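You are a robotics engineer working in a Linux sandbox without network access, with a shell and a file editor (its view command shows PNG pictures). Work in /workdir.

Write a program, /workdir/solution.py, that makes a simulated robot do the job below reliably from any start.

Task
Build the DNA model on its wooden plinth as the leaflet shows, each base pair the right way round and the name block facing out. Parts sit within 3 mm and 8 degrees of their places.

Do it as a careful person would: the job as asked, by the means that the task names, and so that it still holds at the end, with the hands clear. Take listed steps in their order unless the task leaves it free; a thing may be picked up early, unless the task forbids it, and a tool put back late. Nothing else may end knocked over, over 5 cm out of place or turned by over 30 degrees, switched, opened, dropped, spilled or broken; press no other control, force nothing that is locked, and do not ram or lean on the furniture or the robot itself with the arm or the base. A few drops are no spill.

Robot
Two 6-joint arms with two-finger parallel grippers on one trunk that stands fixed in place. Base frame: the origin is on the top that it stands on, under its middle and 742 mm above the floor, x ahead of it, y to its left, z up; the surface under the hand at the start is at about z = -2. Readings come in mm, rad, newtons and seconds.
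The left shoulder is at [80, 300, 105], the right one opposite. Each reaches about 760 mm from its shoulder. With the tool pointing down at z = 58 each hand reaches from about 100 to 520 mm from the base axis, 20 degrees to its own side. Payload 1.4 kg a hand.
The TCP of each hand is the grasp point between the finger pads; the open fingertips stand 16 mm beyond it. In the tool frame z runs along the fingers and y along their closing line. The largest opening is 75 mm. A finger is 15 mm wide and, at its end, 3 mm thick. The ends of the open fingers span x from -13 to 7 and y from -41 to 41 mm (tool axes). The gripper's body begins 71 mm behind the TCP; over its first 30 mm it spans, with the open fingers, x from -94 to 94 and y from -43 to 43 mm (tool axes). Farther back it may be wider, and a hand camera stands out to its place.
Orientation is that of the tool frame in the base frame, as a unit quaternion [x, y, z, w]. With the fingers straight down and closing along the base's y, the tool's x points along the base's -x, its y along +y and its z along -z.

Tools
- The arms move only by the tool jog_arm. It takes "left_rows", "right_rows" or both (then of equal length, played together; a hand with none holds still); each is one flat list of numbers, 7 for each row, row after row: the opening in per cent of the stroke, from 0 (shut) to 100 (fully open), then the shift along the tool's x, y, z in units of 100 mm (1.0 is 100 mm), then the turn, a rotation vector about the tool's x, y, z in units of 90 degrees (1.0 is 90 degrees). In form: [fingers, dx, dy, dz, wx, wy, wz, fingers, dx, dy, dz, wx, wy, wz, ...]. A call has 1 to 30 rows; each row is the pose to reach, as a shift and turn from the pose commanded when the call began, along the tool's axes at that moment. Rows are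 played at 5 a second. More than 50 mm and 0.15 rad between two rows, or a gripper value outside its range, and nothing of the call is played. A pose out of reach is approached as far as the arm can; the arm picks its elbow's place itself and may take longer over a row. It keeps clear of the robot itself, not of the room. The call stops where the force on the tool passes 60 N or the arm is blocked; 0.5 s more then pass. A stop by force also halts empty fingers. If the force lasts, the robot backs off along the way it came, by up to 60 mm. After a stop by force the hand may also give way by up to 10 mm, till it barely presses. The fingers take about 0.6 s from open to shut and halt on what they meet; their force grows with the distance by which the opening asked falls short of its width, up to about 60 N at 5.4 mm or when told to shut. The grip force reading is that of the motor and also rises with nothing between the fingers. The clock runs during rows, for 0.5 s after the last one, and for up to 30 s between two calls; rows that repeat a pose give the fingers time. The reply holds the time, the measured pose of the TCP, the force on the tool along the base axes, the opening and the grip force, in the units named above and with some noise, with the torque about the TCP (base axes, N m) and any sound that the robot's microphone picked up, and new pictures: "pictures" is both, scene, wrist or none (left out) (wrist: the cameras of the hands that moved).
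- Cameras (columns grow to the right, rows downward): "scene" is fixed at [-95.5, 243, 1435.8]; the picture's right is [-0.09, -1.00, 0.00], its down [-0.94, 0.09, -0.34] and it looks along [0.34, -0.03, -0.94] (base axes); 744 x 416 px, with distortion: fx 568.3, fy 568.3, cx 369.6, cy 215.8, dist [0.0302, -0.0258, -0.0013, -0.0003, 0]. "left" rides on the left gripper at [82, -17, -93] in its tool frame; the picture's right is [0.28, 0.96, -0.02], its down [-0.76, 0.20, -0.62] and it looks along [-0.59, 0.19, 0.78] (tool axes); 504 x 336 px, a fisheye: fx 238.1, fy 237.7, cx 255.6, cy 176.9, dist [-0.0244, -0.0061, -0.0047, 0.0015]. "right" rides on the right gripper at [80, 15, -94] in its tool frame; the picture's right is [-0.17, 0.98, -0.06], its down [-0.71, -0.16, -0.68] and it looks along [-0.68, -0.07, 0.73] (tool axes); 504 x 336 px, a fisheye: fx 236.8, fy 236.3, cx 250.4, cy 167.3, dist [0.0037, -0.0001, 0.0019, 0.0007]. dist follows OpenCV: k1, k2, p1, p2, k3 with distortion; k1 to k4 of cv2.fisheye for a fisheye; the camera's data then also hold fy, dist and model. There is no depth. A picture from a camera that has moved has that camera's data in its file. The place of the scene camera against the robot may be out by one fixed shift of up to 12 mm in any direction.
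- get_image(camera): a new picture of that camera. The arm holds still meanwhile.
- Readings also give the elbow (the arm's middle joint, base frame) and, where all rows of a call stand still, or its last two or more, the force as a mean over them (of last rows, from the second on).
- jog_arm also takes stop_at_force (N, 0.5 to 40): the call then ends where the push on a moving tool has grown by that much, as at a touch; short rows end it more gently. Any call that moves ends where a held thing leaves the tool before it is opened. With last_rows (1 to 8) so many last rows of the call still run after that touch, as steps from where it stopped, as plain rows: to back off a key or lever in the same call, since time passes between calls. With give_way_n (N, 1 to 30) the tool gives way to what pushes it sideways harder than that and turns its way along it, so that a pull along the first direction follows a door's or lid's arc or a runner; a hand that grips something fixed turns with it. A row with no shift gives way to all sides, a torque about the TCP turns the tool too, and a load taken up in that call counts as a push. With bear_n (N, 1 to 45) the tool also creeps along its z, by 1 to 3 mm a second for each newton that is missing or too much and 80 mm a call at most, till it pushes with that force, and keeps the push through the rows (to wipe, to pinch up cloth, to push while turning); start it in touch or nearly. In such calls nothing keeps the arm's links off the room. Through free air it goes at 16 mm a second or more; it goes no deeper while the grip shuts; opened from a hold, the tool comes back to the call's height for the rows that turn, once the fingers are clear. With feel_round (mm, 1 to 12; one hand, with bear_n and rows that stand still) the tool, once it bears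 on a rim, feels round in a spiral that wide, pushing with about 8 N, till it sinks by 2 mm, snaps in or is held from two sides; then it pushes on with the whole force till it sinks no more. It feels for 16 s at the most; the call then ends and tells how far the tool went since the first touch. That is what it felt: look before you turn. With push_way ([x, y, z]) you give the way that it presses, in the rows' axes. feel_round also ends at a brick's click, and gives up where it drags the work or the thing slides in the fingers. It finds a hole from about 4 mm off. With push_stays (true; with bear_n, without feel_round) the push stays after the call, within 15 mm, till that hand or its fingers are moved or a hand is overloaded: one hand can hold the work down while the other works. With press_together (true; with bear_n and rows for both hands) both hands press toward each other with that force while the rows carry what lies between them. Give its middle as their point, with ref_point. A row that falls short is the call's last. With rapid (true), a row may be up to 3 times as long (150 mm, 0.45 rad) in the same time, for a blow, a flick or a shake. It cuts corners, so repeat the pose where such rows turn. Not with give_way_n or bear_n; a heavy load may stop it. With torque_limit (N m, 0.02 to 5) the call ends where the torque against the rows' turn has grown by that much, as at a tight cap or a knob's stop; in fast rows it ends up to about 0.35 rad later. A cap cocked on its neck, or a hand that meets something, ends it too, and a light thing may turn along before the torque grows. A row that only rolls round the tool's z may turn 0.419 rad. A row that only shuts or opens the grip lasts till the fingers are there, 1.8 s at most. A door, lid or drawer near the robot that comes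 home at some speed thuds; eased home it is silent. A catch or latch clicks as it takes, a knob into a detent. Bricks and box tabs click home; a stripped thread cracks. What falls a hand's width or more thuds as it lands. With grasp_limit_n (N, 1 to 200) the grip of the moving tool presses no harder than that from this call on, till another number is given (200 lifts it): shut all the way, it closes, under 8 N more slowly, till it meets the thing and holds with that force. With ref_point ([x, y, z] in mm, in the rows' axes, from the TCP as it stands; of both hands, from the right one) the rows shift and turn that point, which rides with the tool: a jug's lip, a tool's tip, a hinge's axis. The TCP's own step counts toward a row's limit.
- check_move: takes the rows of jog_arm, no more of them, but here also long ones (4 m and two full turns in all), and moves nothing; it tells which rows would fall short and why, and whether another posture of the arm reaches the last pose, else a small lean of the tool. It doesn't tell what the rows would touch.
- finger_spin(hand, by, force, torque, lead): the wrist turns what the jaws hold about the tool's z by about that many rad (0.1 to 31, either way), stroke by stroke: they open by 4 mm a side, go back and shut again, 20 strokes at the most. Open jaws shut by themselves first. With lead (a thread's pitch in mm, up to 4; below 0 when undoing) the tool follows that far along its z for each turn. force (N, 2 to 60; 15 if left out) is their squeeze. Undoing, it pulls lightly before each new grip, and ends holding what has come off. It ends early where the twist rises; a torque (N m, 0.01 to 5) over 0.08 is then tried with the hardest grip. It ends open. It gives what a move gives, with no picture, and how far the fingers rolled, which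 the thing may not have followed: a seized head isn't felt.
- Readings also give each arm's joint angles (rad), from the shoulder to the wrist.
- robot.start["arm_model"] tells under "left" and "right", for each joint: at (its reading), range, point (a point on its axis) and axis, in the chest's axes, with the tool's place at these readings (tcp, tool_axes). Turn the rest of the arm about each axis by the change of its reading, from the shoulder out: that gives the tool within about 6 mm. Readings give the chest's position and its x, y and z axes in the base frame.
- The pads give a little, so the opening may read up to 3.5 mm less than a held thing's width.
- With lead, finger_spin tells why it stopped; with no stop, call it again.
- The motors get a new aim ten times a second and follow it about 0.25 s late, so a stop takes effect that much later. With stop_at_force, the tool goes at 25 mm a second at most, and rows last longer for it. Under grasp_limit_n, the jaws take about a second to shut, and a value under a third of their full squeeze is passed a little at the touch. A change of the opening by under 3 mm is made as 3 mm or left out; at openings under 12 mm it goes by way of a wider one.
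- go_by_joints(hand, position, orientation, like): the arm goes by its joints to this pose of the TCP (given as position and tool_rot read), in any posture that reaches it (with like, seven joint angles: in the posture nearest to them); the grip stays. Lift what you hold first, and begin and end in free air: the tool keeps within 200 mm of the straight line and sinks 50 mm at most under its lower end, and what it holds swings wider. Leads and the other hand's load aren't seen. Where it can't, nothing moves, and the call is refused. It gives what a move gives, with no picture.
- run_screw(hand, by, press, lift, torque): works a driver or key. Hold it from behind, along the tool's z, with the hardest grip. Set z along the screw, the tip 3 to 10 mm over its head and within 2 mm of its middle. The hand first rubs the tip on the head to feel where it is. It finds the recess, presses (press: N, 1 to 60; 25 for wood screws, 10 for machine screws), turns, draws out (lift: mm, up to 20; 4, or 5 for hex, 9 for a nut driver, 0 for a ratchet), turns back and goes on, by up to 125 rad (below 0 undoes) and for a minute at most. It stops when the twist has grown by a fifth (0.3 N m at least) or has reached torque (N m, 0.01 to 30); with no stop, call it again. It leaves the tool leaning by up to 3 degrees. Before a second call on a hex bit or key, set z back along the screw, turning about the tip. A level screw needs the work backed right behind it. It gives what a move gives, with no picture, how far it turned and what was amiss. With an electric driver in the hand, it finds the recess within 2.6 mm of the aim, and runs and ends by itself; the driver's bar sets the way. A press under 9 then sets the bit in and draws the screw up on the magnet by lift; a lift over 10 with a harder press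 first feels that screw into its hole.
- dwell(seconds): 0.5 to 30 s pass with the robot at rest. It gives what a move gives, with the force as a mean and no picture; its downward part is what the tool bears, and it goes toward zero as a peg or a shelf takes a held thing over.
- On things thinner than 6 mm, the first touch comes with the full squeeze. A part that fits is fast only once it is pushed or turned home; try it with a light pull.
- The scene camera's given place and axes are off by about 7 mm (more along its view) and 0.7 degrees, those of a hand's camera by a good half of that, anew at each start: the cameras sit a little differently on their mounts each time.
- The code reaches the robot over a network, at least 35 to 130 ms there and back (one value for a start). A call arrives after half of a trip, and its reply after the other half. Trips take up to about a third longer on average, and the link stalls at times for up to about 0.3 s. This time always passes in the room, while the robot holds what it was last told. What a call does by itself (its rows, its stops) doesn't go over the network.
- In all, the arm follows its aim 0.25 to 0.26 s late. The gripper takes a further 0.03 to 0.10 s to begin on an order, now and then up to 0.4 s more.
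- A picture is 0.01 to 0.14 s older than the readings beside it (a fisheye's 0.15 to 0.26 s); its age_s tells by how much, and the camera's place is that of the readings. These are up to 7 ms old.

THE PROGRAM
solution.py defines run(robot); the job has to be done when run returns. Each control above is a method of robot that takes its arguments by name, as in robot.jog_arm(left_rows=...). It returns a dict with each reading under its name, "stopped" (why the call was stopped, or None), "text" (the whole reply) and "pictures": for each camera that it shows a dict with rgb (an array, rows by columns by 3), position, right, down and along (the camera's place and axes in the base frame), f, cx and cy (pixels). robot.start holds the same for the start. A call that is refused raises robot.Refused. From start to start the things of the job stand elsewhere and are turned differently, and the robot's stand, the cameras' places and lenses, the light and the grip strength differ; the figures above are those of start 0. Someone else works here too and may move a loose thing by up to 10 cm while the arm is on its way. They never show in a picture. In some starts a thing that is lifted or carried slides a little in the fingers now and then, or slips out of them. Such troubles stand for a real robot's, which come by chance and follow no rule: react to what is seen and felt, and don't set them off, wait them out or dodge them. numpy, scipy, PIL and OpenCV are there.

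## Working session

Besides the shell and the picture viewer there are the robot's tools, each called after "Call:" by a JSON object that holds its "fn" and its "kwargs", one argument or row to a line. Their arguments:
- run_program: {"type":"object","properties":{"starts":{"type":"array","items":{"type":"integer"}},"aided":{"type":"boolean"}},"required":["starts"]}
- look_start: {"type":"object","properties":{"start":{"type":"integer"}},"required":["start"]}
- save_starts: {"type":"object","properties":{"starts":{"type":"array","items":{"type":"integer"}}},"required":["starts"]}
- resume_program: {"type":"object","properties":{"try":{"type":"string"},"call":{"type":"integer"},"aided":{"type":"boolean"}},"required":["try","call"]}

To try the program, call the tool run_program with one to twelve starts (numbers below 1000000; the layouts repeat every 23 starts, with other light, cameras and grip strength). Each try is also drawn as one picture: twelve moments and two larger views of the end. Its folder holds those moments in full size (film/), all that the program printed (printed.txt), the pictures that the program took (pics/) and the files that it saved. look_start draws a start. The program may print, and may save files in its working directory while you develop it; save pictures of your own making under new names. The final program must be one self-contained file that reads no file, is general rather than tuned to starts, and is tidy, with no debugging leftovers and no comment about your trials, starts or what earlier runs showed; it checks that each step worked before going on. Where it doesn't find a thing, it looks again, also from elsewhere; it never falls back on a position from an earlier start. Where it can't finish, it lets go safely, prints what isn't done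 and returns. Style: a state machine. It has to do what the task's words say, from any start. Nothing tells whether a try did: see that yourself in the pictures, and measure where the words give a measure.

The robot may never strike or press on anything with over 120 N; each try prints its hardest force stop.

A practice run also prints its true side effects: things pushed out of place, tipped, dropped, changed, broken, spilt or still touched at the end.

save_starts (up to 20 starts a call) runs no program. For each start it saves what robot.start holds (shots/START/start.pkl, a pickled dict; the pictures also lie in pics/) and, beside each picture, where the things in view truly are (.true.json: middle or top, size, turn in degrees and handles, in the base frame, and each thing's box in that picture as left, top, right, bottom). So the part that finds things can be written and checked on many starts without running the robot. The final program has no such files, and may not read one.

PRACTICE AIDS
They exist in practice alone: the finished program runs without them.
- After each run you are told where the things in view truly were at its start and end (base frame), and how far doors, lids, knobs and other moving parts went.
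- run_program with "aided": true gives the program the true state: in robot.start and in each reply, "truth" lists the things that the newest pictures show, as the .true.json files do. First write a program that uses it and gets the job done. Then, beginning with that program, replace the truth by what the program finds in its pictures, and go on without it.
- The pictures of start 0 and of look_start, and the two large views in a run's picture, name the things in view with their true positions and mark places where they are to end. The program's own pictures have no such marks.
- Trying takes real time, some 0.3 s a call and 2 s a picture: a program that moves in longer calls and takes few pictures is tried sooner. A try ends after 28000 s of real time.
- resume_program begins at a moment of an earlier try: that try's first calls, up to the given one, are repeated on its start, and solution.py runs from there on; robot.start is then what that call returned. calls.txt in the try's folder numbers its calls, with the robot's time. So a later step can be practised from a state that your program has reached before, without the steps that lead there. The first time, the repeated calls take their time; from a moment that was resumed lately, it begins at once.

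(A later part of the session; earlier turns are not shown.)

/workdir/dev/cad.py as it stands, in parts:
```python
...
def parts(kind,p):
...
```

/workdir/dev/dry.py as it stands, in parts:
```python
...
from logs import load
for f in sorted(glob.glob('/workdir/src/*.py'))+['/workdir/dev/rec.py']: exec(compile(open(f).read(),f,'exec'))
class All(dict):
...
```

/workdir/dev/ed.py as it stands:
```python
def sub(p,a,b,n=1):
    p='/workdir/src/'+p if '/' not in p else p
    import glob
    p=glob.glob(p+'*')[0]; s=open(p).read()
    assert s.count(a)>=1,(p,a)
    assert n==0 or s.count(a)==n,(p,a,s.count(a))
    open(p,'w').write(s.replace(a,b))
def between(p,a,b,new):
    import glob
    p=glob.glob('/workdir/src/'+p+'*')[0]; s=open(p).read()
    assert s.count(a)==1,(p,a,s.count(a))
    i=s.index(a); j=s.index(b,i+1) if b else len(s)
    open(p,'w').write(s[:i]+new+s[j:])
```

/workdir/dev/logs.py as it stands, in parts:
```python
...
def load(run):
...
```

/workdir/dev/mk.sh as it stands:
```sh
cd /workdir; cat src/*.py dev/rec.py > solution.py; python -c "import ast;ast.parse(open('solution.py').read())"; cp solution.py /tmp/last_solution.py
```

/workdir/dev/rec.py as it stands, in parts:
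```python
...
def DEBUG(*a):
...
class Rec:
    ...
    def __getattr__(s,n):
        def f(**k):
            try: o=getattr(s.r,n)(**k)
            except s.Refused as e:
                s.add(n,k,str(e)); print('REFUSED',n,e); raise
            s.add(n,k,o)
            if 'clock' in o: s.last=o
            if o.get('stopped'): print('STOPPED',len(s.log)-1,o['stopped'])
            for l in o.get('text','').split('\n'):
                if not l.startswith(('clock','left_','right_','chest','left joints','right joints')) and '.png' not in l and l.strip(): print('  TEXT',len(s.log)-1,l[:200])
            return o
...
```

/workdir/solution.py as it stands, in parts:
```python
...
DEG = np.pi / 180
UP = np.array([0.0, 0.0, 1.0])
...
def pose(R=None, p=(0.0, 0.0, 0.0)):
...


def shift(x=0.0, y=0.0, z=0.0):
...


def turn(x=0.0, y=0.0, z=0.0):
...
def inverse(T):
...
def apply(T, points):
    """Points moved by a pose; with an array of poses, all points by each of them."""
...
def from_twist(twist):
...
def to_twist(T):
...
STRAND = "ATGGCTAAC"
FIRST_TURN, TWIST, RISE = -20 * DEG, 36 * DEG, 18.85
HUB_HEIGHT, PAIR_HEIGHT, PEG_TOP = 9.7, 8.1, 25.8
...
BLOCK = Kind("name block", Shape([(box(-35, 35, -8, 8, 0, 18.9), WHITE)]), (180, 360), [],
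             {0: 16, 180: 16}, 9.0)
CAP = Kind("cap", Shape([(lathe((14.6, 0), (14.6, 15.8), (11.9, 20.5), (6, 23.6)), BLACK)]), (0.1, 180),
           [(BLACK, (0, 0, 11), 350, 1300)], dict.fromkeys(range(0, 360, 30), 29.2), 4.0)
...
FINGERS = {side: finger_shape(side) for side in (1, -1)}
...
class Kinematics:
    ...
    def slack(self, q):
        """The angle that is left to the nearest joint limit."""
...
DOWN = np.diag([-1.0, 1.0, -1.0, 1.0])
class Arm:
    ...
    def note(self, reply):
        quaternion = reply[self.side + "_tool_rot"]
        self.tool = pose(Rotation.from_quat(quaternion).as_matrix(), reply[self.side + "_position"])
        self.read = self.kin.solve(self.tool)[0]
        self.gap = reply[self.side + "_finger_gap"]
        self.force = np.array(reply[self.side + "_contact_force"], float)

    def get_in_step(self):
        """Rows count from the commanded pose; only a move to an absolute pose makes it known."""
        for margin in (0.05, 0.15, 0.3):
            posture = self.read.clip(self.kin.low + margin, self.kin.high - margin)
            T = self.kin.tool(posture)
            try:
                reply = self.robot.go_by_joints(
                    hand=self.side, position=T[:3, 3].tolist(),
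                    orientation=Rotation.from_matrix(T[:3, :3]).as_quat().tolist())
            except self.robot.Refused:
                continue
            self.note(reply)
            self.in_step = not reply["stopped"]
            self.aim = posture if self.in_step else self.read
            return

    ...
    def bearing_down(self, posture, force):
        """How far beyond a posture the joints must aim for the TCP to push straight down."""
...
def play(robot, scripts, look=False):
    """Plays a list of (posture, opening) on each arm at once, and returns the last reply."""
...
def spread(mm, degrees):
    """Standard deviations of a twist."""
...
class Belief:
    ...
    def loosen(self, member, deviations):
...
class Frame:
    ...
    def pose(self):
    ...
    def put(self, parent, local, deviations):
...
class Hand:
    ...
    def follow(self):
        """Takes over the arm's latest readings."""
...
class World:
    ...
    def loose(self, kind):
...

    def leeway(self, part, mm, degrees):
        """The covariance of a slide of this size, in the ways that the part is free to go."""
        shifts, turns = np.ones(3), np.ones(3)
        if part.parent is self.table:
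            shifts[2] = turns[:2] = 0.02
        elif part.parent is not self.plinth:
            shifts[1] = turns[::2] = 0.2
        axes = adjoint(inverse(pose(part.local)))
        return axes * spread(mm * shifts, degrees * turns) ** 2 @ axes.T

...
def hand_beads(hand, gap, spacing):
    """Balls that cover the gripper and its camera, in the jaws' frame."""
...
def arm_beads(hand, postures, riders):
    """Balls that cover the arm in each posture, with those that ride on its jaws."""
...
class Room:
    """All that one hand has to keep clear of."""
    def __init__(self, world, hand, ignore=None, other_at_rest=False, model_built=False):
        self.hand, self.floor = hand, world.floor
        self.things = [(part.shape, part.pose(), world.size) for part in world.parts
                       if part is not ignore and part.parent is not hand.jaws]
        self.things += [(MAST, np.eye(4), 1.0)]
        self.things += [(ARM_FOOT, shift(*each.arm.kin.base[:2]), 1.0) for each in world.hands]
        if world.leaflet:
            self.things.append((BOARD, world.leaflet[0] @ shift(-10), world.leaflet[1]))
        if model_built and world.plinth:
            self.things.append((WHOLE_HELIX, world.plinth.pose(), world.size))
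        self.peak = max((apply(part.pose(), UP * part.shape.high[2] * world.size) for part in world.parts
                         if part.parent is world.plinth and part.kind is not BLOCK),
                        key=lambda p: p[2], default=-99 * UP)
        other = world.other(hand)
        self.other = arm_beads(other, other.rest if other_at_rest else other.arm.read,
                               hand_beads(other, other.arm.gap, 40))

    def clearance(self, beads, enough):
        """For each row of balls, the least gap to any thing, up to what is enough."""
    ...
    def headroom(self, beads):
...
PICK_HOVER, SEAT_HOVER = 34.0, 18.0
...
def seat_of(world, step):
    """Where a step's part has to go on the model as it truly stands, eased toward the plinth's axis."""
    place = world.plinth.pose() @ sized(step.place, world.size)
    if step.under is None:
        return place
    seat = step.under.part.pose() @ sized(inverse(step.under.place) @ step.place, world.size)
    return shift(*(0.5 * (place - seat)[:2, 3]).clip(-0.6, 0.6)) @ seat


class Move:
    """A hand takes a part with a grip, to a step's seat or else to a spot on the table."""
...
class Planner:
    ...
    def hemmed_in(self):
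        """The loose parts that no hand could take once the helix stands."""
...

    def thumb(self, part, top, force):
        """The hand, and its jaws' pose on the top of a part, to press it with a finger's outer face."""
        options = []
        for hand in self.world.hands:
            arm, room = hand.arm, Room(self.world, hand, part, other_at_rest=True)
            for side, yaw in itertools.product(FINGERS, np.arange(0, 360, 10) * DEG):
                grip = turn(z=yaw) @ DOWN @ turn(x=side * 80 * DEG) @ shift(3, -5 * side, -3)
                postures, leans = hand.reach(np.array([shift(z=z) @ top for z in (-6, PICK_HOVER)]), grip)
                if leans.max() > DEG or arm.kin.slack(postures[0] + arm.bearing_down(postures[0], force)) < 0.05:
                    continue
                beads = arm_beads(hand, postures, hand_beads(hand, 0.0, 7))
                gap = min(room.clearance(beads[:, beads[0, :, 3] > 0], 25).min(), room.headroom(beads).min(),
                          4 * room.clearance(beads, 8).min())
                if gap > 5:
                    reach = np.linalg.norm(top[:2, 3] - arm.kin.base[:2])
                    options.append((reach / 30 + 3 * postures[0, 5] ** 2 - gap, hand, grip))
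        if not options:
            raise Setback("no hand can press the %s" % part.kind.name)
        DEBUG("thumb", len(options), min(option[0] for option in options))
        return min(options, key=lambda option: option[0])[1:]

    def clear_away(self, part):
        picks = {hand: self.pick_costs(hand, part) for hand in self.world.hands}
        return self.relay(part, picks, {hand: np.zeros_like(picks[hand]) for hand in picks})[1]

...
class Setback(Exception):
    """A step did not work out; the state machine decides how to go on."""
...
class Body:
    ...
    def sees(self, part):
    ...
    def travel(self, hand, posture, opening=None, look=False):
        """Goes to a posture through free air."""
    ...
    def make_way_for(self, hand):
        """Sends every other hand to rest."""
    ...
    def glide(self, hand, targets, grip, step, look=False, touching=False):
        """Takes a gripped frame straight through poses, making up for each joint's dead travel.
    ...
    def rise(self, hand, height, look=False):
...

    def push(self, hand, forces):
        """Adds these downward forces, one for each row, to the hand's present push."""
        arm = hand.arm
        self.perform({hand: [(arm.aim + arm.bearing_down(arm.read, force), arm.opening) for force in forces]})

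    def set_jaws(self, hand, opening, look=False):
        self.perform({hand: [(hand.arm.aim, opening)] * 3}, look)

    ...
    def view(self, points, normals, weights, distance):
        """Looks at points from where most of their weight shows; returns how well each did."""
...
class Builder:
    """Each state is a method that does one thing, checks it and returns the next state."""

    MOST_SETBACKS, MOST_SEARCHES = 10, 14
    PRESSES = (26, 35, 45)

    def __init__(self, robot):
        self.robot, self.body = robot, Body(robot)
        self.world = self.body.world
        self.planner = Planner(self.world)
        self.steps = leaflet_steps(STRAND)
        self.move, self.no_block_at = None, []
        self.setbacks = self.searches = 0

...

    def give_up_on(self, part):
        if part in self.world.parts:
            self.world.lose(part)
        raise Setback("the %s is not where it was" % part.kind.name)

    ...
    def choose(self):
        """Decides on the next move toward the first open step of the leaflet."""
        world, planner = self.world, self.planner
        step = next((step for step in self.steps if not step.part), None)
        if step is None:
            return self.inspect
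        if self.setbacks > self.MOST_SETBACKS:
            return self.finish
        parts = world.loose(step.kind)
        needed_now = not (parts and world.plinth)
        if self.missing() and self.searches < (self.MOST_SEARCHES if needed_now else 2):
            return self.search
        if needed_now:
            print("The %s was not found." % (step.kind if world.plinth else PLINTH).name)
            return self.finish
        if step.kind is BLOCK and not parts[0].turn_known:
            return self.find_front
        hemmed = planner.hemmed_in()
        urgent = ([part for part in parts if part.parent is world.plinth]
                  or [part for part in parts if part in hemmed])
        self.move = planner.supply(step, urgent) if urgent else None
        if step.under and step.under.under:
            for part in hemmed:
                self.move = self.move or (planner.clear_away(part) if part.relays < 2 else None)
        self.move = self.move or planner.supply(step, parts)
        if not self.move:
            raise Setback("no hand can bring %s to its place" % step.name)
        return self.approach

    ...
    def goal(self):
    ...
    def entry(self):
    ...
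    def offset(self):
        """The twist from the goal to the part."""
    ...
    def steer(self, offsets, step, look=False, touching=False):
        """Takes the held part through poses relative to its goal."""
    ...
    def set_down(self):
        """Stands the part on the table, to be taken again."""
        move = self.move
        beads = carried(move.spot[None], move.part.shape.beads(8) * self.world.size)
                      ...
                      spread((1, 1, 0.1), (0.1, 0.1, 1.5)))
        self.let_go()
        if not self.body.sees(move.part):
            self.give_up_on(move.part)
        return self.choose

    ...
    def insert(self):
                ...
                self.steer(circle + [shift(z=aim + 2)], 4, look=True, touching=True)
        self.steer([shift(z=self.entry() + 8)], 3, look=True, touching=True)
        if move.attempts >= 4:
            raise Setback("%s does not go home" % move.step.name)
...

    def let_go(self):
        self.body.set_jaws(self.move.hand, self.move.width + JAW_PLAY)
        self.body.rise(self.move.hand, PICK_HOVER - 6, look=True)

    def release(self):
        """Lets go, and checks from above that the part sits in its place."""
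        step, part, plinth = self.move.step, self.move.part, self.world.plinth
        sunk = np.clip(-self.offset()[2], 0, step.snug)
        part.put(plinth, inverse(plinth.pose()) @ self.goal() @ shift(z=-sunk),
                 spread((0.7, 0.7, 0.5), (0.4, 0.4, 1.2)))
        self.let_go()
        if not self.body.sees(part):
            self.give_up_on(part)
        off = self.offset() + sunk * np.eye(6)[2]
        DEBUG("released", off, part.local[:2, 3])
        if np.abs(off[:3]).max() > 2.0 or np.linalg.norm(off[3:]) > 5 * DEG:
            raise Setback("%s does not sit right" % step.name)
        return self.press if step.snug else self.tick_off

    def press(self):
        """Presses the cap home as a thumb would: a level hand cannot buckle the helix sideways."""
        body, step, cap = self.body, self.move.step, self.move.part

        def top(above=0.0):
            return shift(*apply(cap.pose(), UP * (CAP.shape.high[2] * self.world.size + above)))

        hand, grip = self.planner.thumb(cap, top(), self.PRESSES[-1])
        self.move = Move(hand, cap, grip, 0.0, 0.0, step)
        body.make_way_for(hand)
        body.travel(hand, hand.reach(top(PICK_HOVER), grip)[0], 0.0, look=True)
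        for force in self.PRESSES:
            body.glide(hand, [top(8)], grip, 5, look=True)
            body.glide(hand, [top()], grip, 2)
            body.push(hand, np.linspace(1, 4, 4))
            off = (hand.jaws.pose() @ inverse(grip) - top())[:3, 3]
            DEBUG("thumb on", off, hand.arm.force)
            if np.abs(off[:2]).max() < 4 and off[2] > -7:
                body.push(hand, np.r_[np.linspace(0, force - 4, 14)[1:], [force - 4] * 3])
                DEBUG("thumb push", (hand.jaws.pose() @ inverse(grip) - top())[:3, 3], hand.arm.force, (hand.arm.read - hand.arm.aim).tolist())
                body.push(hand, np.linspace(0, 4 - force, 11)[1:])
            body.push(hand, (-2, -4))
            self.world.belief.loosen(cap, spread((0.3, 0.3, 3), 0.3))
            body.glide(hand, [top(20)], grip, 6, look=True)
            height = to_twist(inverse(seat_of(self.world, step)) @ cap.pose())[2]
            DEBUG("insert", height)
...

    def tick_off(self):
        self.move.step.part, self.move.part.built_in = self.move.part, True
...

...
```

```bash
cd /workdir && cat src/d_view.py src/j_leaflet.py
```

```text
# ---------------------------------------------------------------------------
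# Pictures, and fitting the models' edges to them
# ---------------------------------------------------------------------------


class Picture:
    """One hand-camera picture with its fisheye lens, balanced on the table's white."""

    def __init__(self, data):
        self.focal = np.array([data["f"], data.get("fy", data["f"])])
        self.centre = np.array([data["cx"], data["cy"]])
        self.distortion = np.asarray(data["dist"], float)
        self.raw = np.asarray(data["rgb"], np.float32)
        self.size = np.array(self.raw.shape[1::-1])
        u, _, vt = np.linalg.svd(np.c_[data["right"], data["down"], data["along"]])
        self.read_pose = pose(u @ vt, data["position"])
        self.rgb = None

    def _bent(self, angle):
        return angle * np.polyval(np.r_[self.distortion[::-1], 1.0], angle ** 2)

    def pixels(self, points):
        r = np.maximum(np.hypot(points[..., 0], points[..., 1]), 1e-9)
        stretch = self._bent(np.arctan2(r, points[..., 2]).clip(0, 1.5)) / r
        return points[..., :2] * stretch[..., None] * self.focal + self.centre

    def rays(self, pixels):
        flat = (np.asarray(pixels, float) - self.centre) / self.focal
        grid = np.linspace(0, 1.5, 400)
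        angle = np.interp(np.linalg.norm(flat, axis=-1), self._bent(grid), grid)[..., None]
        return np.concatenate([unit(flat) * np.sin(angle), np.cos(angle)], axis=-1)

    def inside(self, pixels, margin=4):
        """Whether pixels lie within the frame and within the lens's round field."""
        framed = ((pixels >= margin) & (pixels <= self.size - 1 - margin)).all(-1)
        return framed & (np.linalg.norm(pixels - self.centre, axis=-1) < 0.49 * self.size[0] - margin)

    def sample(self, pixels):
        grid = pixels.astype(np.float32)
        return cv2.remap(self.rgb, grid[..., 0], grid[..., 1], cv2.INTER_CUBIC,
                         borderMode=cv2.BORDER_REPLICATE)

    def balance(self, camera, white):
        """Takes the bright, colourless stretch of the near table as white, if it shows."""
        pixels = np.mgrid[0:self.size[0]:6, 0:self.size[1]:6].reshape(2, -1).T
        steep = (self.rays(pixels) @ camera[2, :3] < -0.45) & self.inside(pixels)
        colours = self.raw[pixels[steep, 1], pixels[steep, 0]]
        colours = colours[colours.min(1) > 0.62 * colours.max(1)]
        if len(colours) > 20:
            low, high = np.percentile(colours.sum(1), (72, 96))
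            bright = colours[(colours.sum(1) >= low) & (colours.sum(1) <= high)]
            white = np.maximum(np.median(bright, axis=0), 20.0)
        self.rgb = self.raw / white.astype(np.float32)
        return white

    def colour_masks(self):
        """For each material, the pixels that could show it."""
        hue, saturation, value = cv2.split(
            cv2.cvtColor(cv2.GaussianBlur(self.rgb, (0, 0), 0.7), cv2.COLOR_RGB2HSV))
        coloured = (saturation > 0.3) & (saturation * value > 0.09)
        hues = {RED: (335, 372), ORANGE: (0, 34), WOOD: (4, 46), YELLOW: (32, 72), GREEN: (85, 170),
                BLUE: (200, 243), PURPLE: (240, 300)}
        masks = {material: coloured & ((hue - low) % 360 < high - low)
                 for material, (low, high) in hues.items()}
        smooth = cv2.GaussianBlur(value, (0, 0), 1.0)
        around = cv2.morphologyEx(smooth, cv2.MORPH_CLOSE, np.ones((61, 61), np.uint8))
        masks[STEEL] = ~coloured
        masks[GREY] = ~coloured & (value > 0.2 * around) & (value < 0.75 * around)
        masks[TABLE] = ~coloured & (smooth > 0.7 * around) & (smooth > 0.5)
        masks[BLACK] = ~coloured & (value < 0.42 * around) & (around > 0.55)
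        return masks


def trace(scene, rays):
    """What rays from the camera meet in a scene of (shape, pose in the camera, size) entries."""
    depth, entry = np.full(len(rays), np.inf), np.full(len(rays), -1)
    solid, material = np.full(len(rays), -1), np.full(len(rays), TABLE)
    normal = np.zeros((len(rays), 3))
    for number, (shape, T, size) in enumerate(scene):
        near = np.flatnonzero(T[:3, 3] @ T[:3, 3] - (rays @ T[:3, 3]) ** 2 < (shape.reach * size) ** 2)
        if not len(near):
            continue
        ray, far, which, facing = shape.cast(inverse(T)[:3, 3] / size, rays[near] @ T[:3, :3])
        nearer = far * size < depth[near[ray]]
        ray = near[ray[nearer]]
        depth[ray], entry[ray], solid[ray] = far[nearer] * size, number, which[nearer]
        material[ray], normal[ray] = shape.material[which[nearer]], facing[nearer] @ T[:3, :3].T
    return depth, entry, solid, material, normal


class Outline:
    """The edge points of one scene entry that should show, and the colour step across each."""

    def __init__(self, picture, scene, number, up, least_step=0.2):
        shape, T, size = scene[number]
        points, ways, solids = shape.contour(inverse(T)[:3, 3] / size)
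        seen = apply(T, points * size)
        pixels = picture.pixels(seen)
        framed = np.flatnonzero(picture.inside(pixels))
        cells = np.floor(pixels[framed] / 2.0) @ (1, 1000) + solids[framed] * 1e6
        keep = framed[np.unique(cells, return_index=True)[1]]
        points, seen, pixels, solids = points[keep], seen[keep], pixels[keep], solids[keep]
        across = unit(picture.pixels(seen + 0.1 * ways[keep] @ T[:3, :3].T) - pixels)[:, ::-1] * (1, -1)
        probes = pixels + np.array([0.0, -0.4, 0.4, -2.0, 2.0])[:, None, None] * across
        depth, entry, solid, material, normal = (
            a.reshape(5, len(points), *a.shape[1:])
            for a in trace(scene, picture.rays(probes.reshape(-1, 2))))
        far, upward = np.linalg.norm(seen, axis=1), normal @ up
        # The upright faces of the plinth's steel fittings mirror its wood.
        material[(material == STEEL) & (upward < 0.3)] = WOOD
        shade = np.where(entry < 0, 1.0, 0.62 + 0.38 * upward.clip(-0.3))
        colour = PAINT[material] * shade[..., None]
        step, wide_step = colour[2] - colour[1], colour[4] - colour[3]
        # Of two pale faces either may look lighter; only grey plastic is never lighter than the table.
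        pale = (np.isin(material, (WHITE, TABLE, STEEL, GREY)).all(0)
                & ((entry[1] != entry[2]) | ((normal[1] * normal[2]).sum(1) < 0.8)))
        either_way = pale & (material == WHITE).any(0)
        step[either_way] = wide_step[either_way] = 0.35
        good = ((depth[0] > far - 1.5) & (depth[1:3].min(0) > far - 8.0)
                & ((entry[1:3] == number) & (solid[1:3] == solids)).any(0)
                & (material != UNKNOWN).all(0) & (material[1:3] == material[3:5]).all(0)
                & (np.linalg.norm([step, wide_step], axis=2) > least_step).all(0))
        self.points, self.across, self.step = points[good] * size, across[good], wide_step[good]
        self.pale, self.either_way = pale[good], either_way[good]
        self.pixels_per_mm = picture.focal[0] / far[good]
        self.trust = np.select([pale, material[1] == material[2]], [0.4, 0.25], 1.0)[good]
        self.solids = solids[good]  # DEBUG

    def _probe(self):
        """Weights that turn a colour difference into a share of the expected step."""
        probe = self.step - 0.6 * self.step.mean(1, keepdims=True)
        return probe / (probe * self.step).sum(1, keepdims=True)

    def hunt(self, picture, T, covariance):
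        """The twist, of many drawn from the covariance, that lays most points on their edges."""
        chance = np.random.default_rng(0)
        some = chance.permutation(len(self.points))[:80]
        points, across, probe = self.points[some], self.across[some], self._probe()[some]
        best = mean = np.zeros(6)
        for reach in (3.5, 3.0, 2.5, 2.0, 1.5):
            twists = np.vstack([best, chance.multivariate_normal(mean, covariance, 300)])
            turns = Rotation.from_rotvec(twists[:, 3:]).as_matrix()
            pixels = picture.pixels(apply(T, points @ turns.transpose(0, 2, 1) + twists[:, None, :3]))
            step = picture.sample(pixels + reach * across) - picture.sample(pixels - reach * across)
            step = (step * probe).sum(2)
            score = np.where(self.either_way[some], np.abs(step), step).clip(0, 0.6) @ self.trust[some]
            elite = twists[np.argsort(-score)[:20]]
            best, mean, covariance = elite[0], elite[:8].mean(0), np.cov(elite.T) + 0.05 * covariance
        return best

    def search(self, picture, T, span):
        """Where each edge point shows within span pixels, and how clearly, from 0 to 1."""
        pixels = picture.pixels(apply(T, self.points))
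        offsets = np.arange(-span - 3.5, span + 3.51, 0.5)
        line = pixels[:, None] + offsets[:, None] * self.across[:, None]
        stretch = np.where(self.pale, 2.0, 0.6) * self.pixels_per_mm
        along = self.across[:, None, ::-1] * (1, -1) * stretch.clip(0.8)[:, None, None]
        colours = np.mean([picture.sample(line + share * along) for share in np.linspace(-1, 1, 5)], axis=0)
        profile = np.einsum("nkc,nc->nk", colours, self._probe())
        slope = (profile[:, 4:] - profile[:, :-4] + profile[:, 3:-1] - profile[:, 1:-3]) / 3
        slope[self.either_way] = np.abs(slope[self.either_way])
        # A faint edge stands out from the soft shadows around it by being sharp.
        slope[self.pale] = 2.5 * white_tophat(slope[self.pale], size=(1, 13))
        peak, before, after = slope[:, 5:-5], slope[:, 4:-6], slope[:, 6:-4]
        offsets = offsets[7:-7]
        score = np.minimum(peak, 0.4) * (1 - 0.5 * (offsets / (span + 0.5)) ** 2)
        score = np.where((peak >= before) & (peak > after), score, 0.0)
        rows, best = np.arange(len(pixels)), score.argmax(1)
        peak, before, after = peak[rows, best], before[rows, best], after[rows, best]
        fine = 0.25 * (after - before) / np.maximum(2 * peak - before - after, 1e-6)
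        clarity = (score[rows, best] > 0) * (peak > 0.09) * np.minimum(peak / 0.2, 1.0)
        return pixels + (offsets[best] + fine.clip(-0.5, 0.5))[:, None] * self.across, clarity

    def misfit(self, picture, T, targets):
        """Each point's distance from its edge in pixels, and its slope by a twist of the body."""
        seen = apply(T, self.points)
        nudged = picture.pixels(seen + 0.01 * np.vstack([np.zeros(3), T[:3, :3].T])[:, None])
        off = ((nudged - targets) * self.across).sum(2)
        slope = (off[1:] - off[0]).T / 0.01
        return off[0], np.hstack([slope, np.cross(self.points, slope)])


class Fit:
    """A body's pose in the camera, fitted to the picture from a guess with a known covariance."""

    EDGE_NOISE = 0.35
    FEWEST_POINTS = 14

    def __init__(self, picture, scene, number, up, covariance, hunt=False):
        scene = list(scene)
        shape, guess, self.size = scene[number]
        self.pose, self.quality, self.count = guess, 0.0, 0
        stiffness = np.linalg.inv(covariance)
        for spans in ((), (3, 2), (2,)) if hunt else ((4, 3, 2), (2,)):
            scene[number] = (shape, self.pose, self.size)
            self.outline = outline = Outline(picture, scene, number, up)
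            if len(outline.points) < self.FEWEST_POINTS:
                return
            if not spans:
                self.pose = guess @ from_twist(outline.hunt(picture, guess, covariance))
            for span in spans:
                targets, clarity = outline.search(picture, self.pose, span)
                for width in (0.6 * span, 0.3 * span):
                    off, slope = outline.misfit(picture, self.pose, targets)
                    weight = clarity * outline.trust / (1 + (off / width) ** 2) ** 2 / width ** 2
                    drift = to_twist(inverse(guess) @ self.pose)
                    twist = np.linalg.solve((slope.T * weight) @ slope + stiffness,
                                            -(slope.T * weight) @ off - stiffness @ drift)
                    self.pose = self.pose @ from_twist(twist)
        off, slope = outline.misfit(picture, self.pose, targets)
        weight = clarity * outline.trust / (1 + (off / 0.6) ** 2) ** 2
        # Neighbouring points share their errors, so many of them count for only a few.
        weight /= self.EDGE_NOISE ** 2 * max(1.0, weight.sum() / 25)
        self.information, self.pull = (slope.T * weight) @ slope, -(slope.T * weight) @ off
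        self.covariance = np.linalg.inv(self.information + stiffness)
        self.matched = (clarity > 0) & (np.abs(off) < 0.7 + 0.3 * outline.pixels_per_mm)
        self.count = len(off)
        self.quality = self.matched @ outline.trust / outline.trust.sum()

    def turned(self, yaw):
        """The same fit for a body that looks alike after this turn about its z."""
        twin, change = copy.copy(self), adjoint(turn(z=yaw))
        twin.pose, twin.pull = self.pose @ turn(z=yaw), change.T @ self.pull
        twin.information = change.T @ self.information @ change
        twin.covariance = change.T @ self.covariance @ change
        return twin


# ---------------------------------------------------------------------------
# What takes several pictures to find: the leaflet's board and the pale name block
# ---------------------------------------------------------------------------

BOARD_LEAN = 30 * DEG
BOARD = Shape([(np.array(rectangle(0, 190, -200, 200, 0) + rectangle(143, 150, -200, 200, 250)), WHITE)])
# Its coloured drawings, to the left of its middle and up its slope.
DRAWINGS = np.array([(152, 216), (74, 209), (-2, 206), (-75, 202), (-150, 198), (154, 117), (78, 115),
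                     (2, 115), (-75, 114), (-151, 112), (157, 29), (78, 25), (-16, 36), (-131, 48)])


def colourfulness(rgb):
    return (5.3 - 6 * rgb.min(-1) / np.maximum(rgb.max(-1), 0.05)).clip(0, 1)


def find_leaflet(world, looks):
    """The board's pose and size that put colour on its drawings and none beside them."""
    side = np.r_[DRAWINGS[:, 0], DRAWINGS[:, 0] + 39, DRAWINGS[:, 0] - 39]
    slope = np.tile(DRAWINGS[:, 1], 3)
    probes = np.c_[slope * np.sin(BOARD_LEAN), side, slope * np.cos(BOARD_LEAN)]
    weights = np.repeat([1.0, -0.5, -0.5], len(DRAWINGS)) / len(DRAWINGS)
    corner, cell, counts = np.array([300, -620, world.floor]), 8.0, np.array([80, 155, 30])
    cells = corner + cell * np.indices(counts).reshape(3, counts[0], -1).transpose(1, 2, 0)
    colour, views = 0.0, 1.0
    for look in looks:
        seen, rgb = look.sample(cells)
        colour, views = colour + seen * colourfulness(rgb), views + seen
    colour = (colour / views).reshape(counts)

    chance = np.random.default_rng(0)
    guesses = chance.uniform((380, -400, -0.45, 0.9), (700, 400, 0.45, 1.2), (60000, 4))
    for reach in (8, 5, 3, 0):
        T = poses(about(2, guesses[:, 2]), np.c_[guesses[:, :2], np.full(len(guesses), corner[2])])
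        places = (apply(T, probes * guesses[:, 3, None, None]) - corner) / cell
        scores = map_coordinates(colour, places.transpose(2, 0, 1), order=1) @ weights
        best = np.argsort(-scores)[:60]
        found = (T[best[0]], guesses[best[0], 3], scores[best[0]])
        guesses = np.repeat(guesses[best], 50, axis=0)
        guesses += chance.normal(size=guesses.shape) * reach * (1, 1, 0.005, 0.004)
    return found


def block_guesses(world, looks):
    """The places where edges like those of the name block's top show best, and how well."""
    cell, size = 1.5, world.size
    corner = np.array([0, -850, world.floor + BLOCK.shape.high[2] * size])
    cells = corner + cell * np.indices((480, 1130, 1))[..., 0].transpose(1, 2, 0)
    edges, views = np.zeros(cells.shape[:2], complex), np.full(cells.shape[:2], 0.7)
    for look in looks:
        middle = (look.camera()[:2, 3] - corner[:2]) / cell
        near = tuple(slice(max(int(m - 340), 0), int(m + 340)) for m in middle)
        seen, rgb = look.sample(cells[near])
        shade = np.log(cv2.GaussianBlur(rgb.mean(2), (0, 0), 0.7).clip(0.05))
        slope = cv2.Sobel(shade, -1, 0, 1) / 8 + 1j * cv2.Sobel(shade, -1, 1, 0) / 8
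        pale = cv2.erode((1 - colourfulness(rgb)) * (shade > -1.4), np.ones((5, 5), np.uint8))
        edges[near] += seen * pale * slope ** 2 / (np.abs(slope) ** 2 + 0.05 ** 2)
        views[near] += seen
    edges /= views
    half = BLOCK.shape.high[:2] * size
    offsets = cell * (np.indices((65, 65)).transpose(1, 2, 0) - 32)
    best, best_yaw = np.zeros(views.shape), np.zeros(views.shape)
    for yaw in np.arange(0, 180, 4) * DEG:
        outside, score = np.abs(offsets @ about(2, yaw)[:2, :2]) - half, 1.0
        along = (edges * np.exp(-2j * yaw)).real.astype(np.float32)
        for axis, evidence in enumerate((along, -along)):
            line = np.exp(-(outside[..., axis] / 1.5) ** 2)
            edge = line * (outside[..., 1 - axis] < -1)
            blank = line * (np.abs(outside[..., 1 - axis] - 9) < 4) + 0.1 * (outside.max(2) < -4.5)
            shown = cv2.filter2D(evidence.clip(0), -1, edge / edge.sum() - blank / blank.sum())
            score = score * np.sqrt(shown.clip(0))
        best, best_yaw = np.maximum(best, score), np.where(score > best, yaw, best_yaw)
    best *= world.is_open(cells[..., :2].reshape(-1, 2)).reshape(best.shape)
    for _ in range(6):
        peak = np.unravel_index(best.argmax(), best.shape)
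        yield shift(*cells[peak][:2], world.floor) @ turn(z=best_yaw[peak]), best[peak]
        best[np.linalg.norm(cells - cells[peak], axis=2) < 14] = 0.0


def find_block(world, looks, ruled_out):
    """The name block's pose, or None."""
    found, best = None, 0.035
    loose = np.diag(spread((1.5, 1.5, 0.5), (0.2, 0.2, 2)) ** 2)
    for guess, score in block_guesses(world, looks):
        if any(np.linalg.norm(guess[:2, 3] - place) < 8 for place in ruled_out):
            continue
        fits = [Fit(look.picture, [(BLOCK.shape, inverse(look.camera()) @ guess, world.size), *look.seen_scene],
                    0, look.camera()[2, :3], loose) for look in looks]
        score *= sum((fit.quality - 0.4) * fit.count for fit in fits) / (30 + sum(fit.count for fit in fits))
        DEBUG("block guess", guess[:2, 3], score)
        if score > best:
            found, best = guess, score
    return found


# The strokes of the name on the block, in half millimetres.
NAME = ([(8, 1), (8, 18), (16, 18), (21, 13), (21, 6), (16, 1), (8, 1)], [(27, 18), (27, 1), (39, 18), (39, 1)],
        [(45, 18), (53, 1), (61, 18)], [(48, 12), (58, 12)])


def lettering(look, block):
    """The long side (-1 or 1) that the block turns to the camera, and whether the name is on it.

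    The answer is None where the picture leaves a doubt.
    """
    def strokes(shade, blur):
        shade = cv2.GaussianBlur(shade.astype(np.float32), (0, 0), blur)
        return shade - cv2.blur(shade, (13, 1))

    eye = apply(inverse(block.pose()), look.hand.camera.pose()[:3, 3])
    side = np.sign(eye[1])
    x, z = np.meshgrid(-side * np.arange(-22, 22, 0.5), np.arange(18.5, 3.5, -0.5))
    pixels, shown = look.shown(block, np.c_[x.ravel(), np.full(x.size, side * BLOCK.shape.high[1]), z.ravel()])
    face = strokes(np.log(look.picture.sample(pixels.reshape(*x.shape, 2)).mean(2).clip(0.02)), 1.2)
    name = strokes(cv2.polylines(np.ones((20, 70)), [np.array(line) for line in NAME], False, 0, 2), 1.9)
    match = (cv2.matchTemplate(face, name, cv2.TM_CCOEFF_NORMED).clip(0)
             * cv2.matchTemplate(face, name, cv2.TM_CCOEFF)).max() / (name ** 2).sum()
    plain_to_see = shown.mean() > 0.8 and abs(eye[1]) * 190 ** 2 > 0.25 * np.linalg.norm(eye) ** 3
    DEBUG("lettering", side, float(match), shown.mean(), eye)
    return side, True if match > 0.15 else False if match < 0.05 and plain_to_see else None


def slot_in(look, cap):
    """The turn of the slot in the cap's underside, and how well a dark slot matches the picture."""
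    T, size = inverse(look.hand.camera.pose()) @ cap.pose(), look.world.size
    grid = np.mgrid[-26:26.1:0.5, -26:26.1:0.5, 0:1][..., 0].transpose(1, 2, 0)
    shade = look.picture.sample(look.picture.pixels(apply(T, grid * size))).mean(2)
    shade = cv2.GaussianBlur(shade.astype(float), (0, 0), 1.2)
    face = grid[26:-26, 26:-26]
    disc = (np.linalg.norm(face, axis=2) < 12.5) / (np.linalg.norm(face, axis=2) < 12.5).sum()
    variance = cv2.filter2D(shade ** 2, -1, disc) - cv2.filter2D(shade, -1, disc) ** 2
    matches = {}
    for yaw in np.arange(-90, 90, 2) * DEG:
        outside = ((np.abs(face @ about(2, yaw))[..., :2] - (8.3, 5.4)).max(2) / 0.8).clip(-1, 1)
        pattern = outside - (outside * disc).sum()
        match = cv2.filter2D(shade, -1, pattern * disc) / np.sqrt((pattern ** 2 * disc).sum() * (variance + 1e-5))
        matches[yaw] = match[26:-26, 26:-26].max()
    return max(matches.items(), key=lambda item: item[1])
```

```bash
cd /workdir && grep -n "thumb\|STOPPED\|insert" runs/015_start20/trace.txt | cut -c1-260 | head -12; grep TEXT runs/015_start20/trace.txt | head -4 | cut -c1-300; ls runs/015_start20; python - <<'E'
import pickle,numpy as np
np.set_printoptions(precision=3,suppress=True,linewidth=200)
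L=pickle.load(open('runs/015_start20/log.pkl','rb'))
for i,(n,k,o) in enumerate(L):
    if isinstance(o,dict) and o.get('stopped'):
        for j in range(i-9,i+2):
            n,k,o=L[j]; s=[x for x in k if x.endswith('rows')]
            if not s: continue
            r=np.reshape(k[s[0]],(-1,7)); h=s[0][:-5]
            print(j,o['clock'],len(r),r[-1,1:4]*100,r[-1,4:]*90,o[h+'_position'],o[h+'_contact_force'])
        print(L[i][2]['text'][-900:])
        break
E
```

```text
17:  [26] insert -3.00 [0.15 0.31 0.2 ] [-0.13 -0.08  0.17] F [0.4 0.7 4.2] q 0.63/43 0.97/608
19:  [28] thumb 33 -9.48 
20:  [32] thumb on [-0.25 -0.06 -1.12] [ 0.5 -1.6  4.2] 
21:  [33] thumb push [-0.85 -0.76 -7.9 ] [-1.1  1.6 24.5] [0.003754530335909008, -0.06912029277686388, -0.03701419271031203, 0.1456431143857524, -0.3941503659961322, 0.10990690935007319] 
22:  [36] insert 1.47 F [-0.3 -0.4 -0.1] q 0.74/69 0.84/725
23:  [39] thumb on [ 0.38  0.21 -0.62] [-0.8 -1.2  4.4] 
24:STOPPED 40 stopped in row 16 (right hand): the arm was blocked (hand on something outside); the commanded pose is now the measured one
  TEXT 40 stops so far: 1
  TEXT 40 stopped in row 16 (right hand): the arm was blocked (hand on something outside); the commanded pose is now the measured one
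  TEXT 41 stops so far: 1
  TEXT 42 stops so far: 1
calls.txt
film
film.png
log.pkl
pics
printed.txt
solution.py
trace.txt
31 95.0 5 [-0.392 -9.539  1.118] [ 0.562  0.018 -0.01 ] [311.9, -145.2, 72.7] [-0.2, -0.4, 1.2]
32 96.4 4 [  0.526 -16.03   -0.003] [ 3.663  0.371 -1.435] [312.5, -145.2, 71.7] [0.5, -1.6, 4.2]
33 100.2 16 [  4.298 -85.872  -8.471] [20.201  2.887 -7.277] [311.6, -145.7, 64.9] [-1.1, 1.6, 24.5]
34 103.0 10 [-14.189  81.951 -21.871] [-20.081  -2.79    7.436] [311.6, -144.7, 68.7] [0.3, 1.5, 3.3]
35 103.9 2 [-1.005 15.966 -1.027] [-3.675 -0.383  1.385] [310.6, -145.1, 70.4] [1.3, -0.2, -0.7]
36 105.5 5 [-1.011 23.434 -3.658] [ 0.021 -0.189 -0.787] [312.7, -145.4, 92.9] [-0.3, -0.4, -0.1]
37 107.3 4 [  2.954 -17.418   5.306] [-0.305  0.558  0.672] [310.0, -144.0, 76.4] [-1.7, 0.4, 0.9]
38 108.9 4 [-1.714 -6.049  0.927] [-0.106  0.392 -0.307] [311.1, -143.6, 70.7] [-1.3, 0.2, 0.7]
39 110.3 4 [  0.966 -16.057  -0.114] [ 3.658  0.496 -1.405] [311.7, -143.8, 69.0] [-0.8, -1.2, 4.4]
40 113.9 16 [   5.236 -118.636  -18.775] [ 28.106   4.974 -10.766] [310.1, -142.1, 77.8] [1.4, 0.0, 0.3]
41 115.3 3 [0. 0. 0.] [0. 0. 0.] [310.6, -142.9, 75.3] [-0.2, -0.5, 3.5]
eft_contact_force: [0.3, 0.7, 0.2]
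left_mean force: [0.05, -0.77, -0.82]
left_torque: [-0.03, 0.01, -0.04]
left_finger_gap: 75.0
left_finger_force: 0.0
left_joint angles: [-0.874, -0.279, 0.0, 1.916, 1.433, 1.574, 0.0]
left_elbow: [26.1, 259.0, 359.1]
right_position: [310.1, -142.1, 77.8]
right_tool_rot: [0.032, 0.74, 0.671, -0.026]
right_contact_force: [1.4, 0.0, 0.3]
right_mean force: [-1.46, 0.05, 32.18]
right_torque: [0.06, 0.02, -0.02]
right_finger_gap: 0.0
right_finger_force: 30.4
right_joint angles: [-0.028, 0.449, 0.0, 2.159, 0.77, 0.099, -0.155]
right_elbow: [195.0, -304.0, 343.0]
right joints allow a turn about the tool's z of: [2.443, -1.92]
chest position: [-0.1, -0.0, 104.8]
chest axes: [[1.0, 0.0, 0.0], [0.0, 1.0, 0.0], [0.0, 0.0, 1.0]]
stops so far: 1
stopped in row 16 (right hand): the arm was blocked (hand on something outside); the commanded pose is now the measured one
```

```bash
cd /workdir && python - <<'E'
import pickle,numpy as np
for run in ('012_start10','012_start6'):
    L=pickle.load(open(f'runs/{run}/log.pkl','rb'))
    T=[x[2]['truth'] for x in L if isinstance(x[2],dict) and x[2].get('truth')]
    got={}
    for t in T[:len(T)*9//10]:
        for x in t: got[x['name'],tuple(np.round(np.array(x['centre'])/6))]=x
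    t=T[len(T)*8//10]
    P=[x for t in T for x in t if x['name']=='model plinth'][-1]; s=P['size'][0]/140
    print(P,s)
    for x in sorted(t,key=lambda x:x['foot_top_z'][0]):
        print(x['name'],x['size'],np.round((np.array(x['foot_top_z'])-P['foot_top_z'][0])/s,1))
E
cat runs/012_start10/printed.txt | tail -30 | cut -c1-400
```

```text
{'name': 'model plinth', 'centre': [372.0, -162.0, 20.0], 'size': [140.0, 140.0, 53.0], 'yaw': -73.0, 'tilt': 0, 'foot_top_z': [-7.0, 46.0]} 1.0
model plinth [140.0, 140.0, 53.0] [ 0. 53.]
name block [70.0, 16.0, 20.0] [21. 41.]
backbone rung [127.0, 48.0, 26.0] [46. 72.]
green and red base pair [88.0, 22.0, 9.0] [56. 65.]
backbone rung [127.0, 48.0, 26.0] [64. 92.]
green and red base pair [88.0, 22.0, 9.0] [74. 84.]
backbone rung [127.0, 48.0, 26.0] [ 82. 111.]
yellow and blue base pair [88.0, 22.0, 9.0] [ 93. 103.]
backbone rung [127.0, 48.0, 26.0] [101. 129.]
backbone rung [127.0, 48.0, 26.0] [120. 148.]
yellow and blue base pair [88.0, 22.0, 9.0] [130. 140.]
backbone rung [127.0, 48.0, 26.0] [157. 185.]
green and red base pair [88.0, 22.0, 9.0] [167. 177.]
green and red base pair [88.0, 22.0, 9.0] [186. 196.]
backbone rung [127.0, 48.0, 26.0] [194. 223.]
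yellow and blue base pair [88.0, 22.0, 9.0] [204. 215.]
{'name': 'model plinth', 'centre': [294.0, 204.0, 24.0], 'size': [143.0, 143.0, 54.0], 'yaw': -96.0, 'tilt': 0, 'foot_top_z': [-3.0, 51.0]} 1.0214285714285714
model plinth [143.0, 143.0, 54.0] [ 0.  52.9]
name block [71.0, 16.0, 20.0] [20.6 40.1]
backbone rung [129.0, 49.0, 26.0] [45.  71.5]
green and red base pair [90.0, 22.0, 9.0] [54.8 63.6]
backbone rung [129.0, 49.0, 26.0] [63.6 90.1]
backbone rung [129.0, 49.0, 26.0] [ 82.2 108.7]
yellow and blue base pair [90.0, 22.0, 9.0] [ 92.  101.8]
backbone rung [129.0, 49.0, 26.0] [100.8 127.3]
yellow and blue base pair [90.0, 22.0, 9.0] [110.6 120.4]
backbone rung [129.0, 49.0, 26.0] [119.4 145.9]
yellow and blue base pair [90.0, 22.0, 9.0] [129.2 138. ]
backbone rung [129.0, 49.0, 26.0] [138.  164.5]
green and red base pair [90.0, 22.0, 9.0] [147.8 156.6]
backbone rung [129.0, 49.0, 26.0] [156.6 183.1]
green and red base pair [90.0, 22.0, 9.0] [166.4 175.2]
green and red base pair [90.0, 22.0, 9.0] [185.  193.8]
34 moves 13 setbacks; Not done: cap.
```

```bash
cd /workdir && PYTHONPATH=dev python - <<'E'
from ed import *
sub('c_','36 * DEG, 18.85','36 * DEG, 18.7')
sub('g_','''        self.gap = reply[self.side + "_finger_gap"]
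''','''        self.gap, self.joint_angles = reply[self.side + "_finger_gap"], reply[self.side + "_joint angles"]
''')
sub('g_','''hand=self.side, position=T[:3, 3].tolist(),''','''hand=self.side, position=T[:3, 3].tolist(), like=list(self.joint_angles),''')
sub('h_','''    def leeway(self''','''    def top_of(self, part, above=0.0):
        return shift(*apply(part.pose(), UP * (part.shape.high[2] * self.size + above)))

    def leeway(self''')
between('k_','''        self.peak = max(''','''        other = world.other''','''        self.peak = max((world.top_of(part)[:3, 3] for part in world.parts
                         if part.parent is world.plinth and part.kind is not BLOCK),
                        key=lambda top: top[2], default=-99 * UP)
''')
sub('l_','''    return shift(*(0.5 * (place - seat)[:2, 3]).clip(-0.6, 0.6)) @ seat
''','''    play = spread((0.6, 0.6, 0), (0, 0, 1))
    return seat @ from_twist((0.5 * to_twist(inverse(seat) @ place)).clip(-play, play))
''')
sub('l_',"eased toward the plinth's axis","eased toward its ideal place")
between('l_','''    def thumb(self''','''    def clear_away''','''    def thumb(self, step, part, force):
        """The move that presses the top of a part with a finger's outer face."""
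        options = []
        ends = np.array([self.world.top_of(part, above) for above in (-6, PICK_HOVER)])
        for hand in self.world.hands:
            arm, room = hand.arm, Room(self.world, hand, part, other_at_rest=True)
            for side, yaw in itertools.product(FINGERS, np.arange(0, 360, 10) * DEG):
                grip = turn(z=yaw) @ DOWN @ turn(x=side * 80 * DEG) @ shift(3, -5 * side, -3)
                postures, leans = hand.reach(ends, grip)
                strain = arm.bearing_down(postures[0], force)
                if leans.max() > DEG or arm.kin.slack(postures[0] + strain) < 0.05:
                    continue
                beads = arm_beads(hand, postures, hand_beads(hand, 0.0, 7))
                gap = min(room.clearance(beads[:, beads[0, :, 3] > 0], 25).min(), room.headroom(beads).min(),
                          4 * room.clearance(beads, 8).min())
                if gap > 5:
                    reach = np.linalg.norm(ends[0, :2, 3] - arm.kin.base[:2])
                    options.append((reach / 30 + 3 * postures[0, 5] ** 2 + 15 * np.linalg.norm(strain) - gap,
                                    Move(hand, part, grip, 0.0, 0.0, step)))
        if not options:
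            raise Setback("no hand can press the %s" % part.kind.name)
        DEBUG("thumb", len(options), min(option[0] for option in options))
        return min(options, key=lambda option: option[0])[1]

''')
between('m_','''    def push(self''','''    def set_jaws''','''    def push(self, hand, forces):
        """Adds these downward forces, one for each row, to the hand's push; the arm may ease off sooner."""
        arm = hand.arm
        play(self.robot, {arm: [(arm.aim + arm.bearing_down(arm.read, force), arm.opening) for force in forces]})
        hand.follow()

''')
sub('n_','PRESSES = (26, 35, 45)','PRESSES = (26, 35, 45, 45)')
sub('n_','self.setbacks = self.searches = 0','self.setbacks = self.searches = self.presses = 0')
sub('n_','''    def give_up_on(self''','''    def confirm(self, part):
        """Makes sure that a part is where it is believed to be, if need be by looking from elsewhere."""
        for _ in range(2):
            if part in self.world.parts and not self.body.sees(part):
                self.body.view(self.world.top_of(part)[None, :3, 3], UP, np.ones(1), 190)
        if not self.body.sees(part):
            self.give_up_on(part)

    def give_up_on(self''')
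sub('n_','''        hemmed = planner.hemmed_in()
''','''        if step.snug and parts[0].parent is world.plinth and parts[0].turn_known:
            return self.bring_thumb
        hemmed = planner.hemmed_in()
''')
sub('n_','''        self.let_go()
        if not self.body.sees(move.part):
            self.give_up_on(move.part)
''','''        self.let_go()
''')
sub('n_','''        self.body.rise(self.move.hand, PICK_HOVER - 6, look=True)
''','''        self.body.rise(self.move.hand, PICK_HOVER - 6, look=True)
        self.confirm(self.move.part)
''')
sub('n_','''        self.steer([shift(z=self.entry() + 8)], 3, look=True, touching=True)
''','''        if move.step.snug:
            # It may have bound already, and would then lift the top rung with it.
            return self.release
        self.steer([shift(z=self.entry() + 8)], 3, look=True, touching=True)
''')
between('n_','''    def release(self''','''    def tick_off''','''    def release(self):
        """Lets go, and checks from above that the part sits in its place."""
        step, part, plinth = self.move.step, self.move.part, self.world.plinth
        part.put(plinth, inverse(plinth.pose()) @ self.goal(),
                 spread((0.7, 0.7, 0.5 + step.snug / 4), (0.4, 0.4, 1.2)))
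        self.let_go()
        off = self.offset()
        DEBUG("released", off, part.local[:2, 3])
        if step.snug:
            return self.bring_thumb
        if np.abs(off[:3]).max() > 2.0 or np.linalg.norm(off[3:]) > 5 * DEG:
            raise Setback("%s does not sit right" % step.name)
        return self.tick_off

    def bring_thumb(self):
        """Brings a level hand over the cap, to press it as a thumb would: that cannot buckle the helix."""
        cap = self.world.loose(CAP)[0]
        move = self.move = self.planner.thumb(self.steps[-1], cap, max(self.PRESSES))
        self.body.make_way_for(move.hand)
        self.body.travel(move.hand, move.hand.reach(self.world.top_of(cap, PICK_HOVER), move.grip)[0], 0.0, look=True)
        return self.press

    def press(self):
        """Presses the cap, harder each time, and sees from the side how far it has gone."""
        body, world, move = self.body, self.world, self.move
        hand, cap = move.hand, move.part
        force = self.PRESSES[min(self.presses, len(self.PRESSES) - 1)] - 4
        self.presses += 1
        body.glide(hand, [world.top_of(cap, 8)], move.grip, 5, look=True)
        body.glide(hand, [world.top_of(cap)], move.grip, 2)
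        body.push(hand, (1, 2, 3, 4))
        off = (hand.jaws.pose() @ inverse(move.grip) - world.top_of(cap))[:3, 3]
        DEBUG("thumb on", off, hand.arm.force)
        bears = np.abs(off[:2]).max() < 4 and off[2] > -7
        body.push(hand, np.r_[np.linspace(2, force, 13), force, np.linspace(force, -4, 13)] if bears else (-2, -4))
        world.belief.loosen(cap, spread((0.3, 0.3, 3), 0.3))
        body.glide(hand, [world.top_of(cap, 20)], move.grip, 6, look=True)
        height = to_twist(inverse(seat_of(world, move.step)) @ cap.pose())[2]
        DEBUG("insert", height)
        last = self.presses >= len(self.PRESSES)
        if not body.sees(cap):
            self.confirm(cap)
            raise Setback("the cap's gap does not show")
        if height < (2.6 if last else 1.3):
            return self.tick_off
        if height > move.step.snug + 1.5 and self.presses > 1:
            cap.turn_known, self.presses = False, 0
            raise Setback("the cap's slot does not take the peg")
        return self.finish if last else self.press

''')
sub('dev/rec.py',"and '.png' not in l and l.strip()","and '.png' not in l and l.strip() and not l.startswith('stop')")
E
sh dev/mk.sh; python -c "import ast;ast.parse(open('solution.py').read())"; python dev/dry.py runs/010_start4 runs/007_start1 2>&1 | tail -5; tail -5 view/dry_*start4.txt
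```

```text
/010_start4 t 33 moves 23 pics 140 rows 1892 worst 6.4 [] AttributeError: type object 'R' has no attribute 'jog_arm'
/007_start1 t 40 moves 26 pics 152 rows 2246 worst 6.07 [] AttributeError: type object 'R' has no attribute 'jog_arm'
  File "/workdir/src/g_arm.py", line 91, in play
    reply = robot.jog_arm(**call, **{arm.side + "_rows": arm.rows(pieces[arm]) for arm in pieces})
            ^^^^^^^^^^^^^
AttributeError: type object 'R' has no attribute 'jog_arm'
```

```bash
cd /workdir && grep -n "perform" dev/dry.py | cut -c1-200
```

```text
23:    def perform(scripts,look=False):
30:    body.perform=perform; B.read_lettering=lambda b:(-1,True)
```

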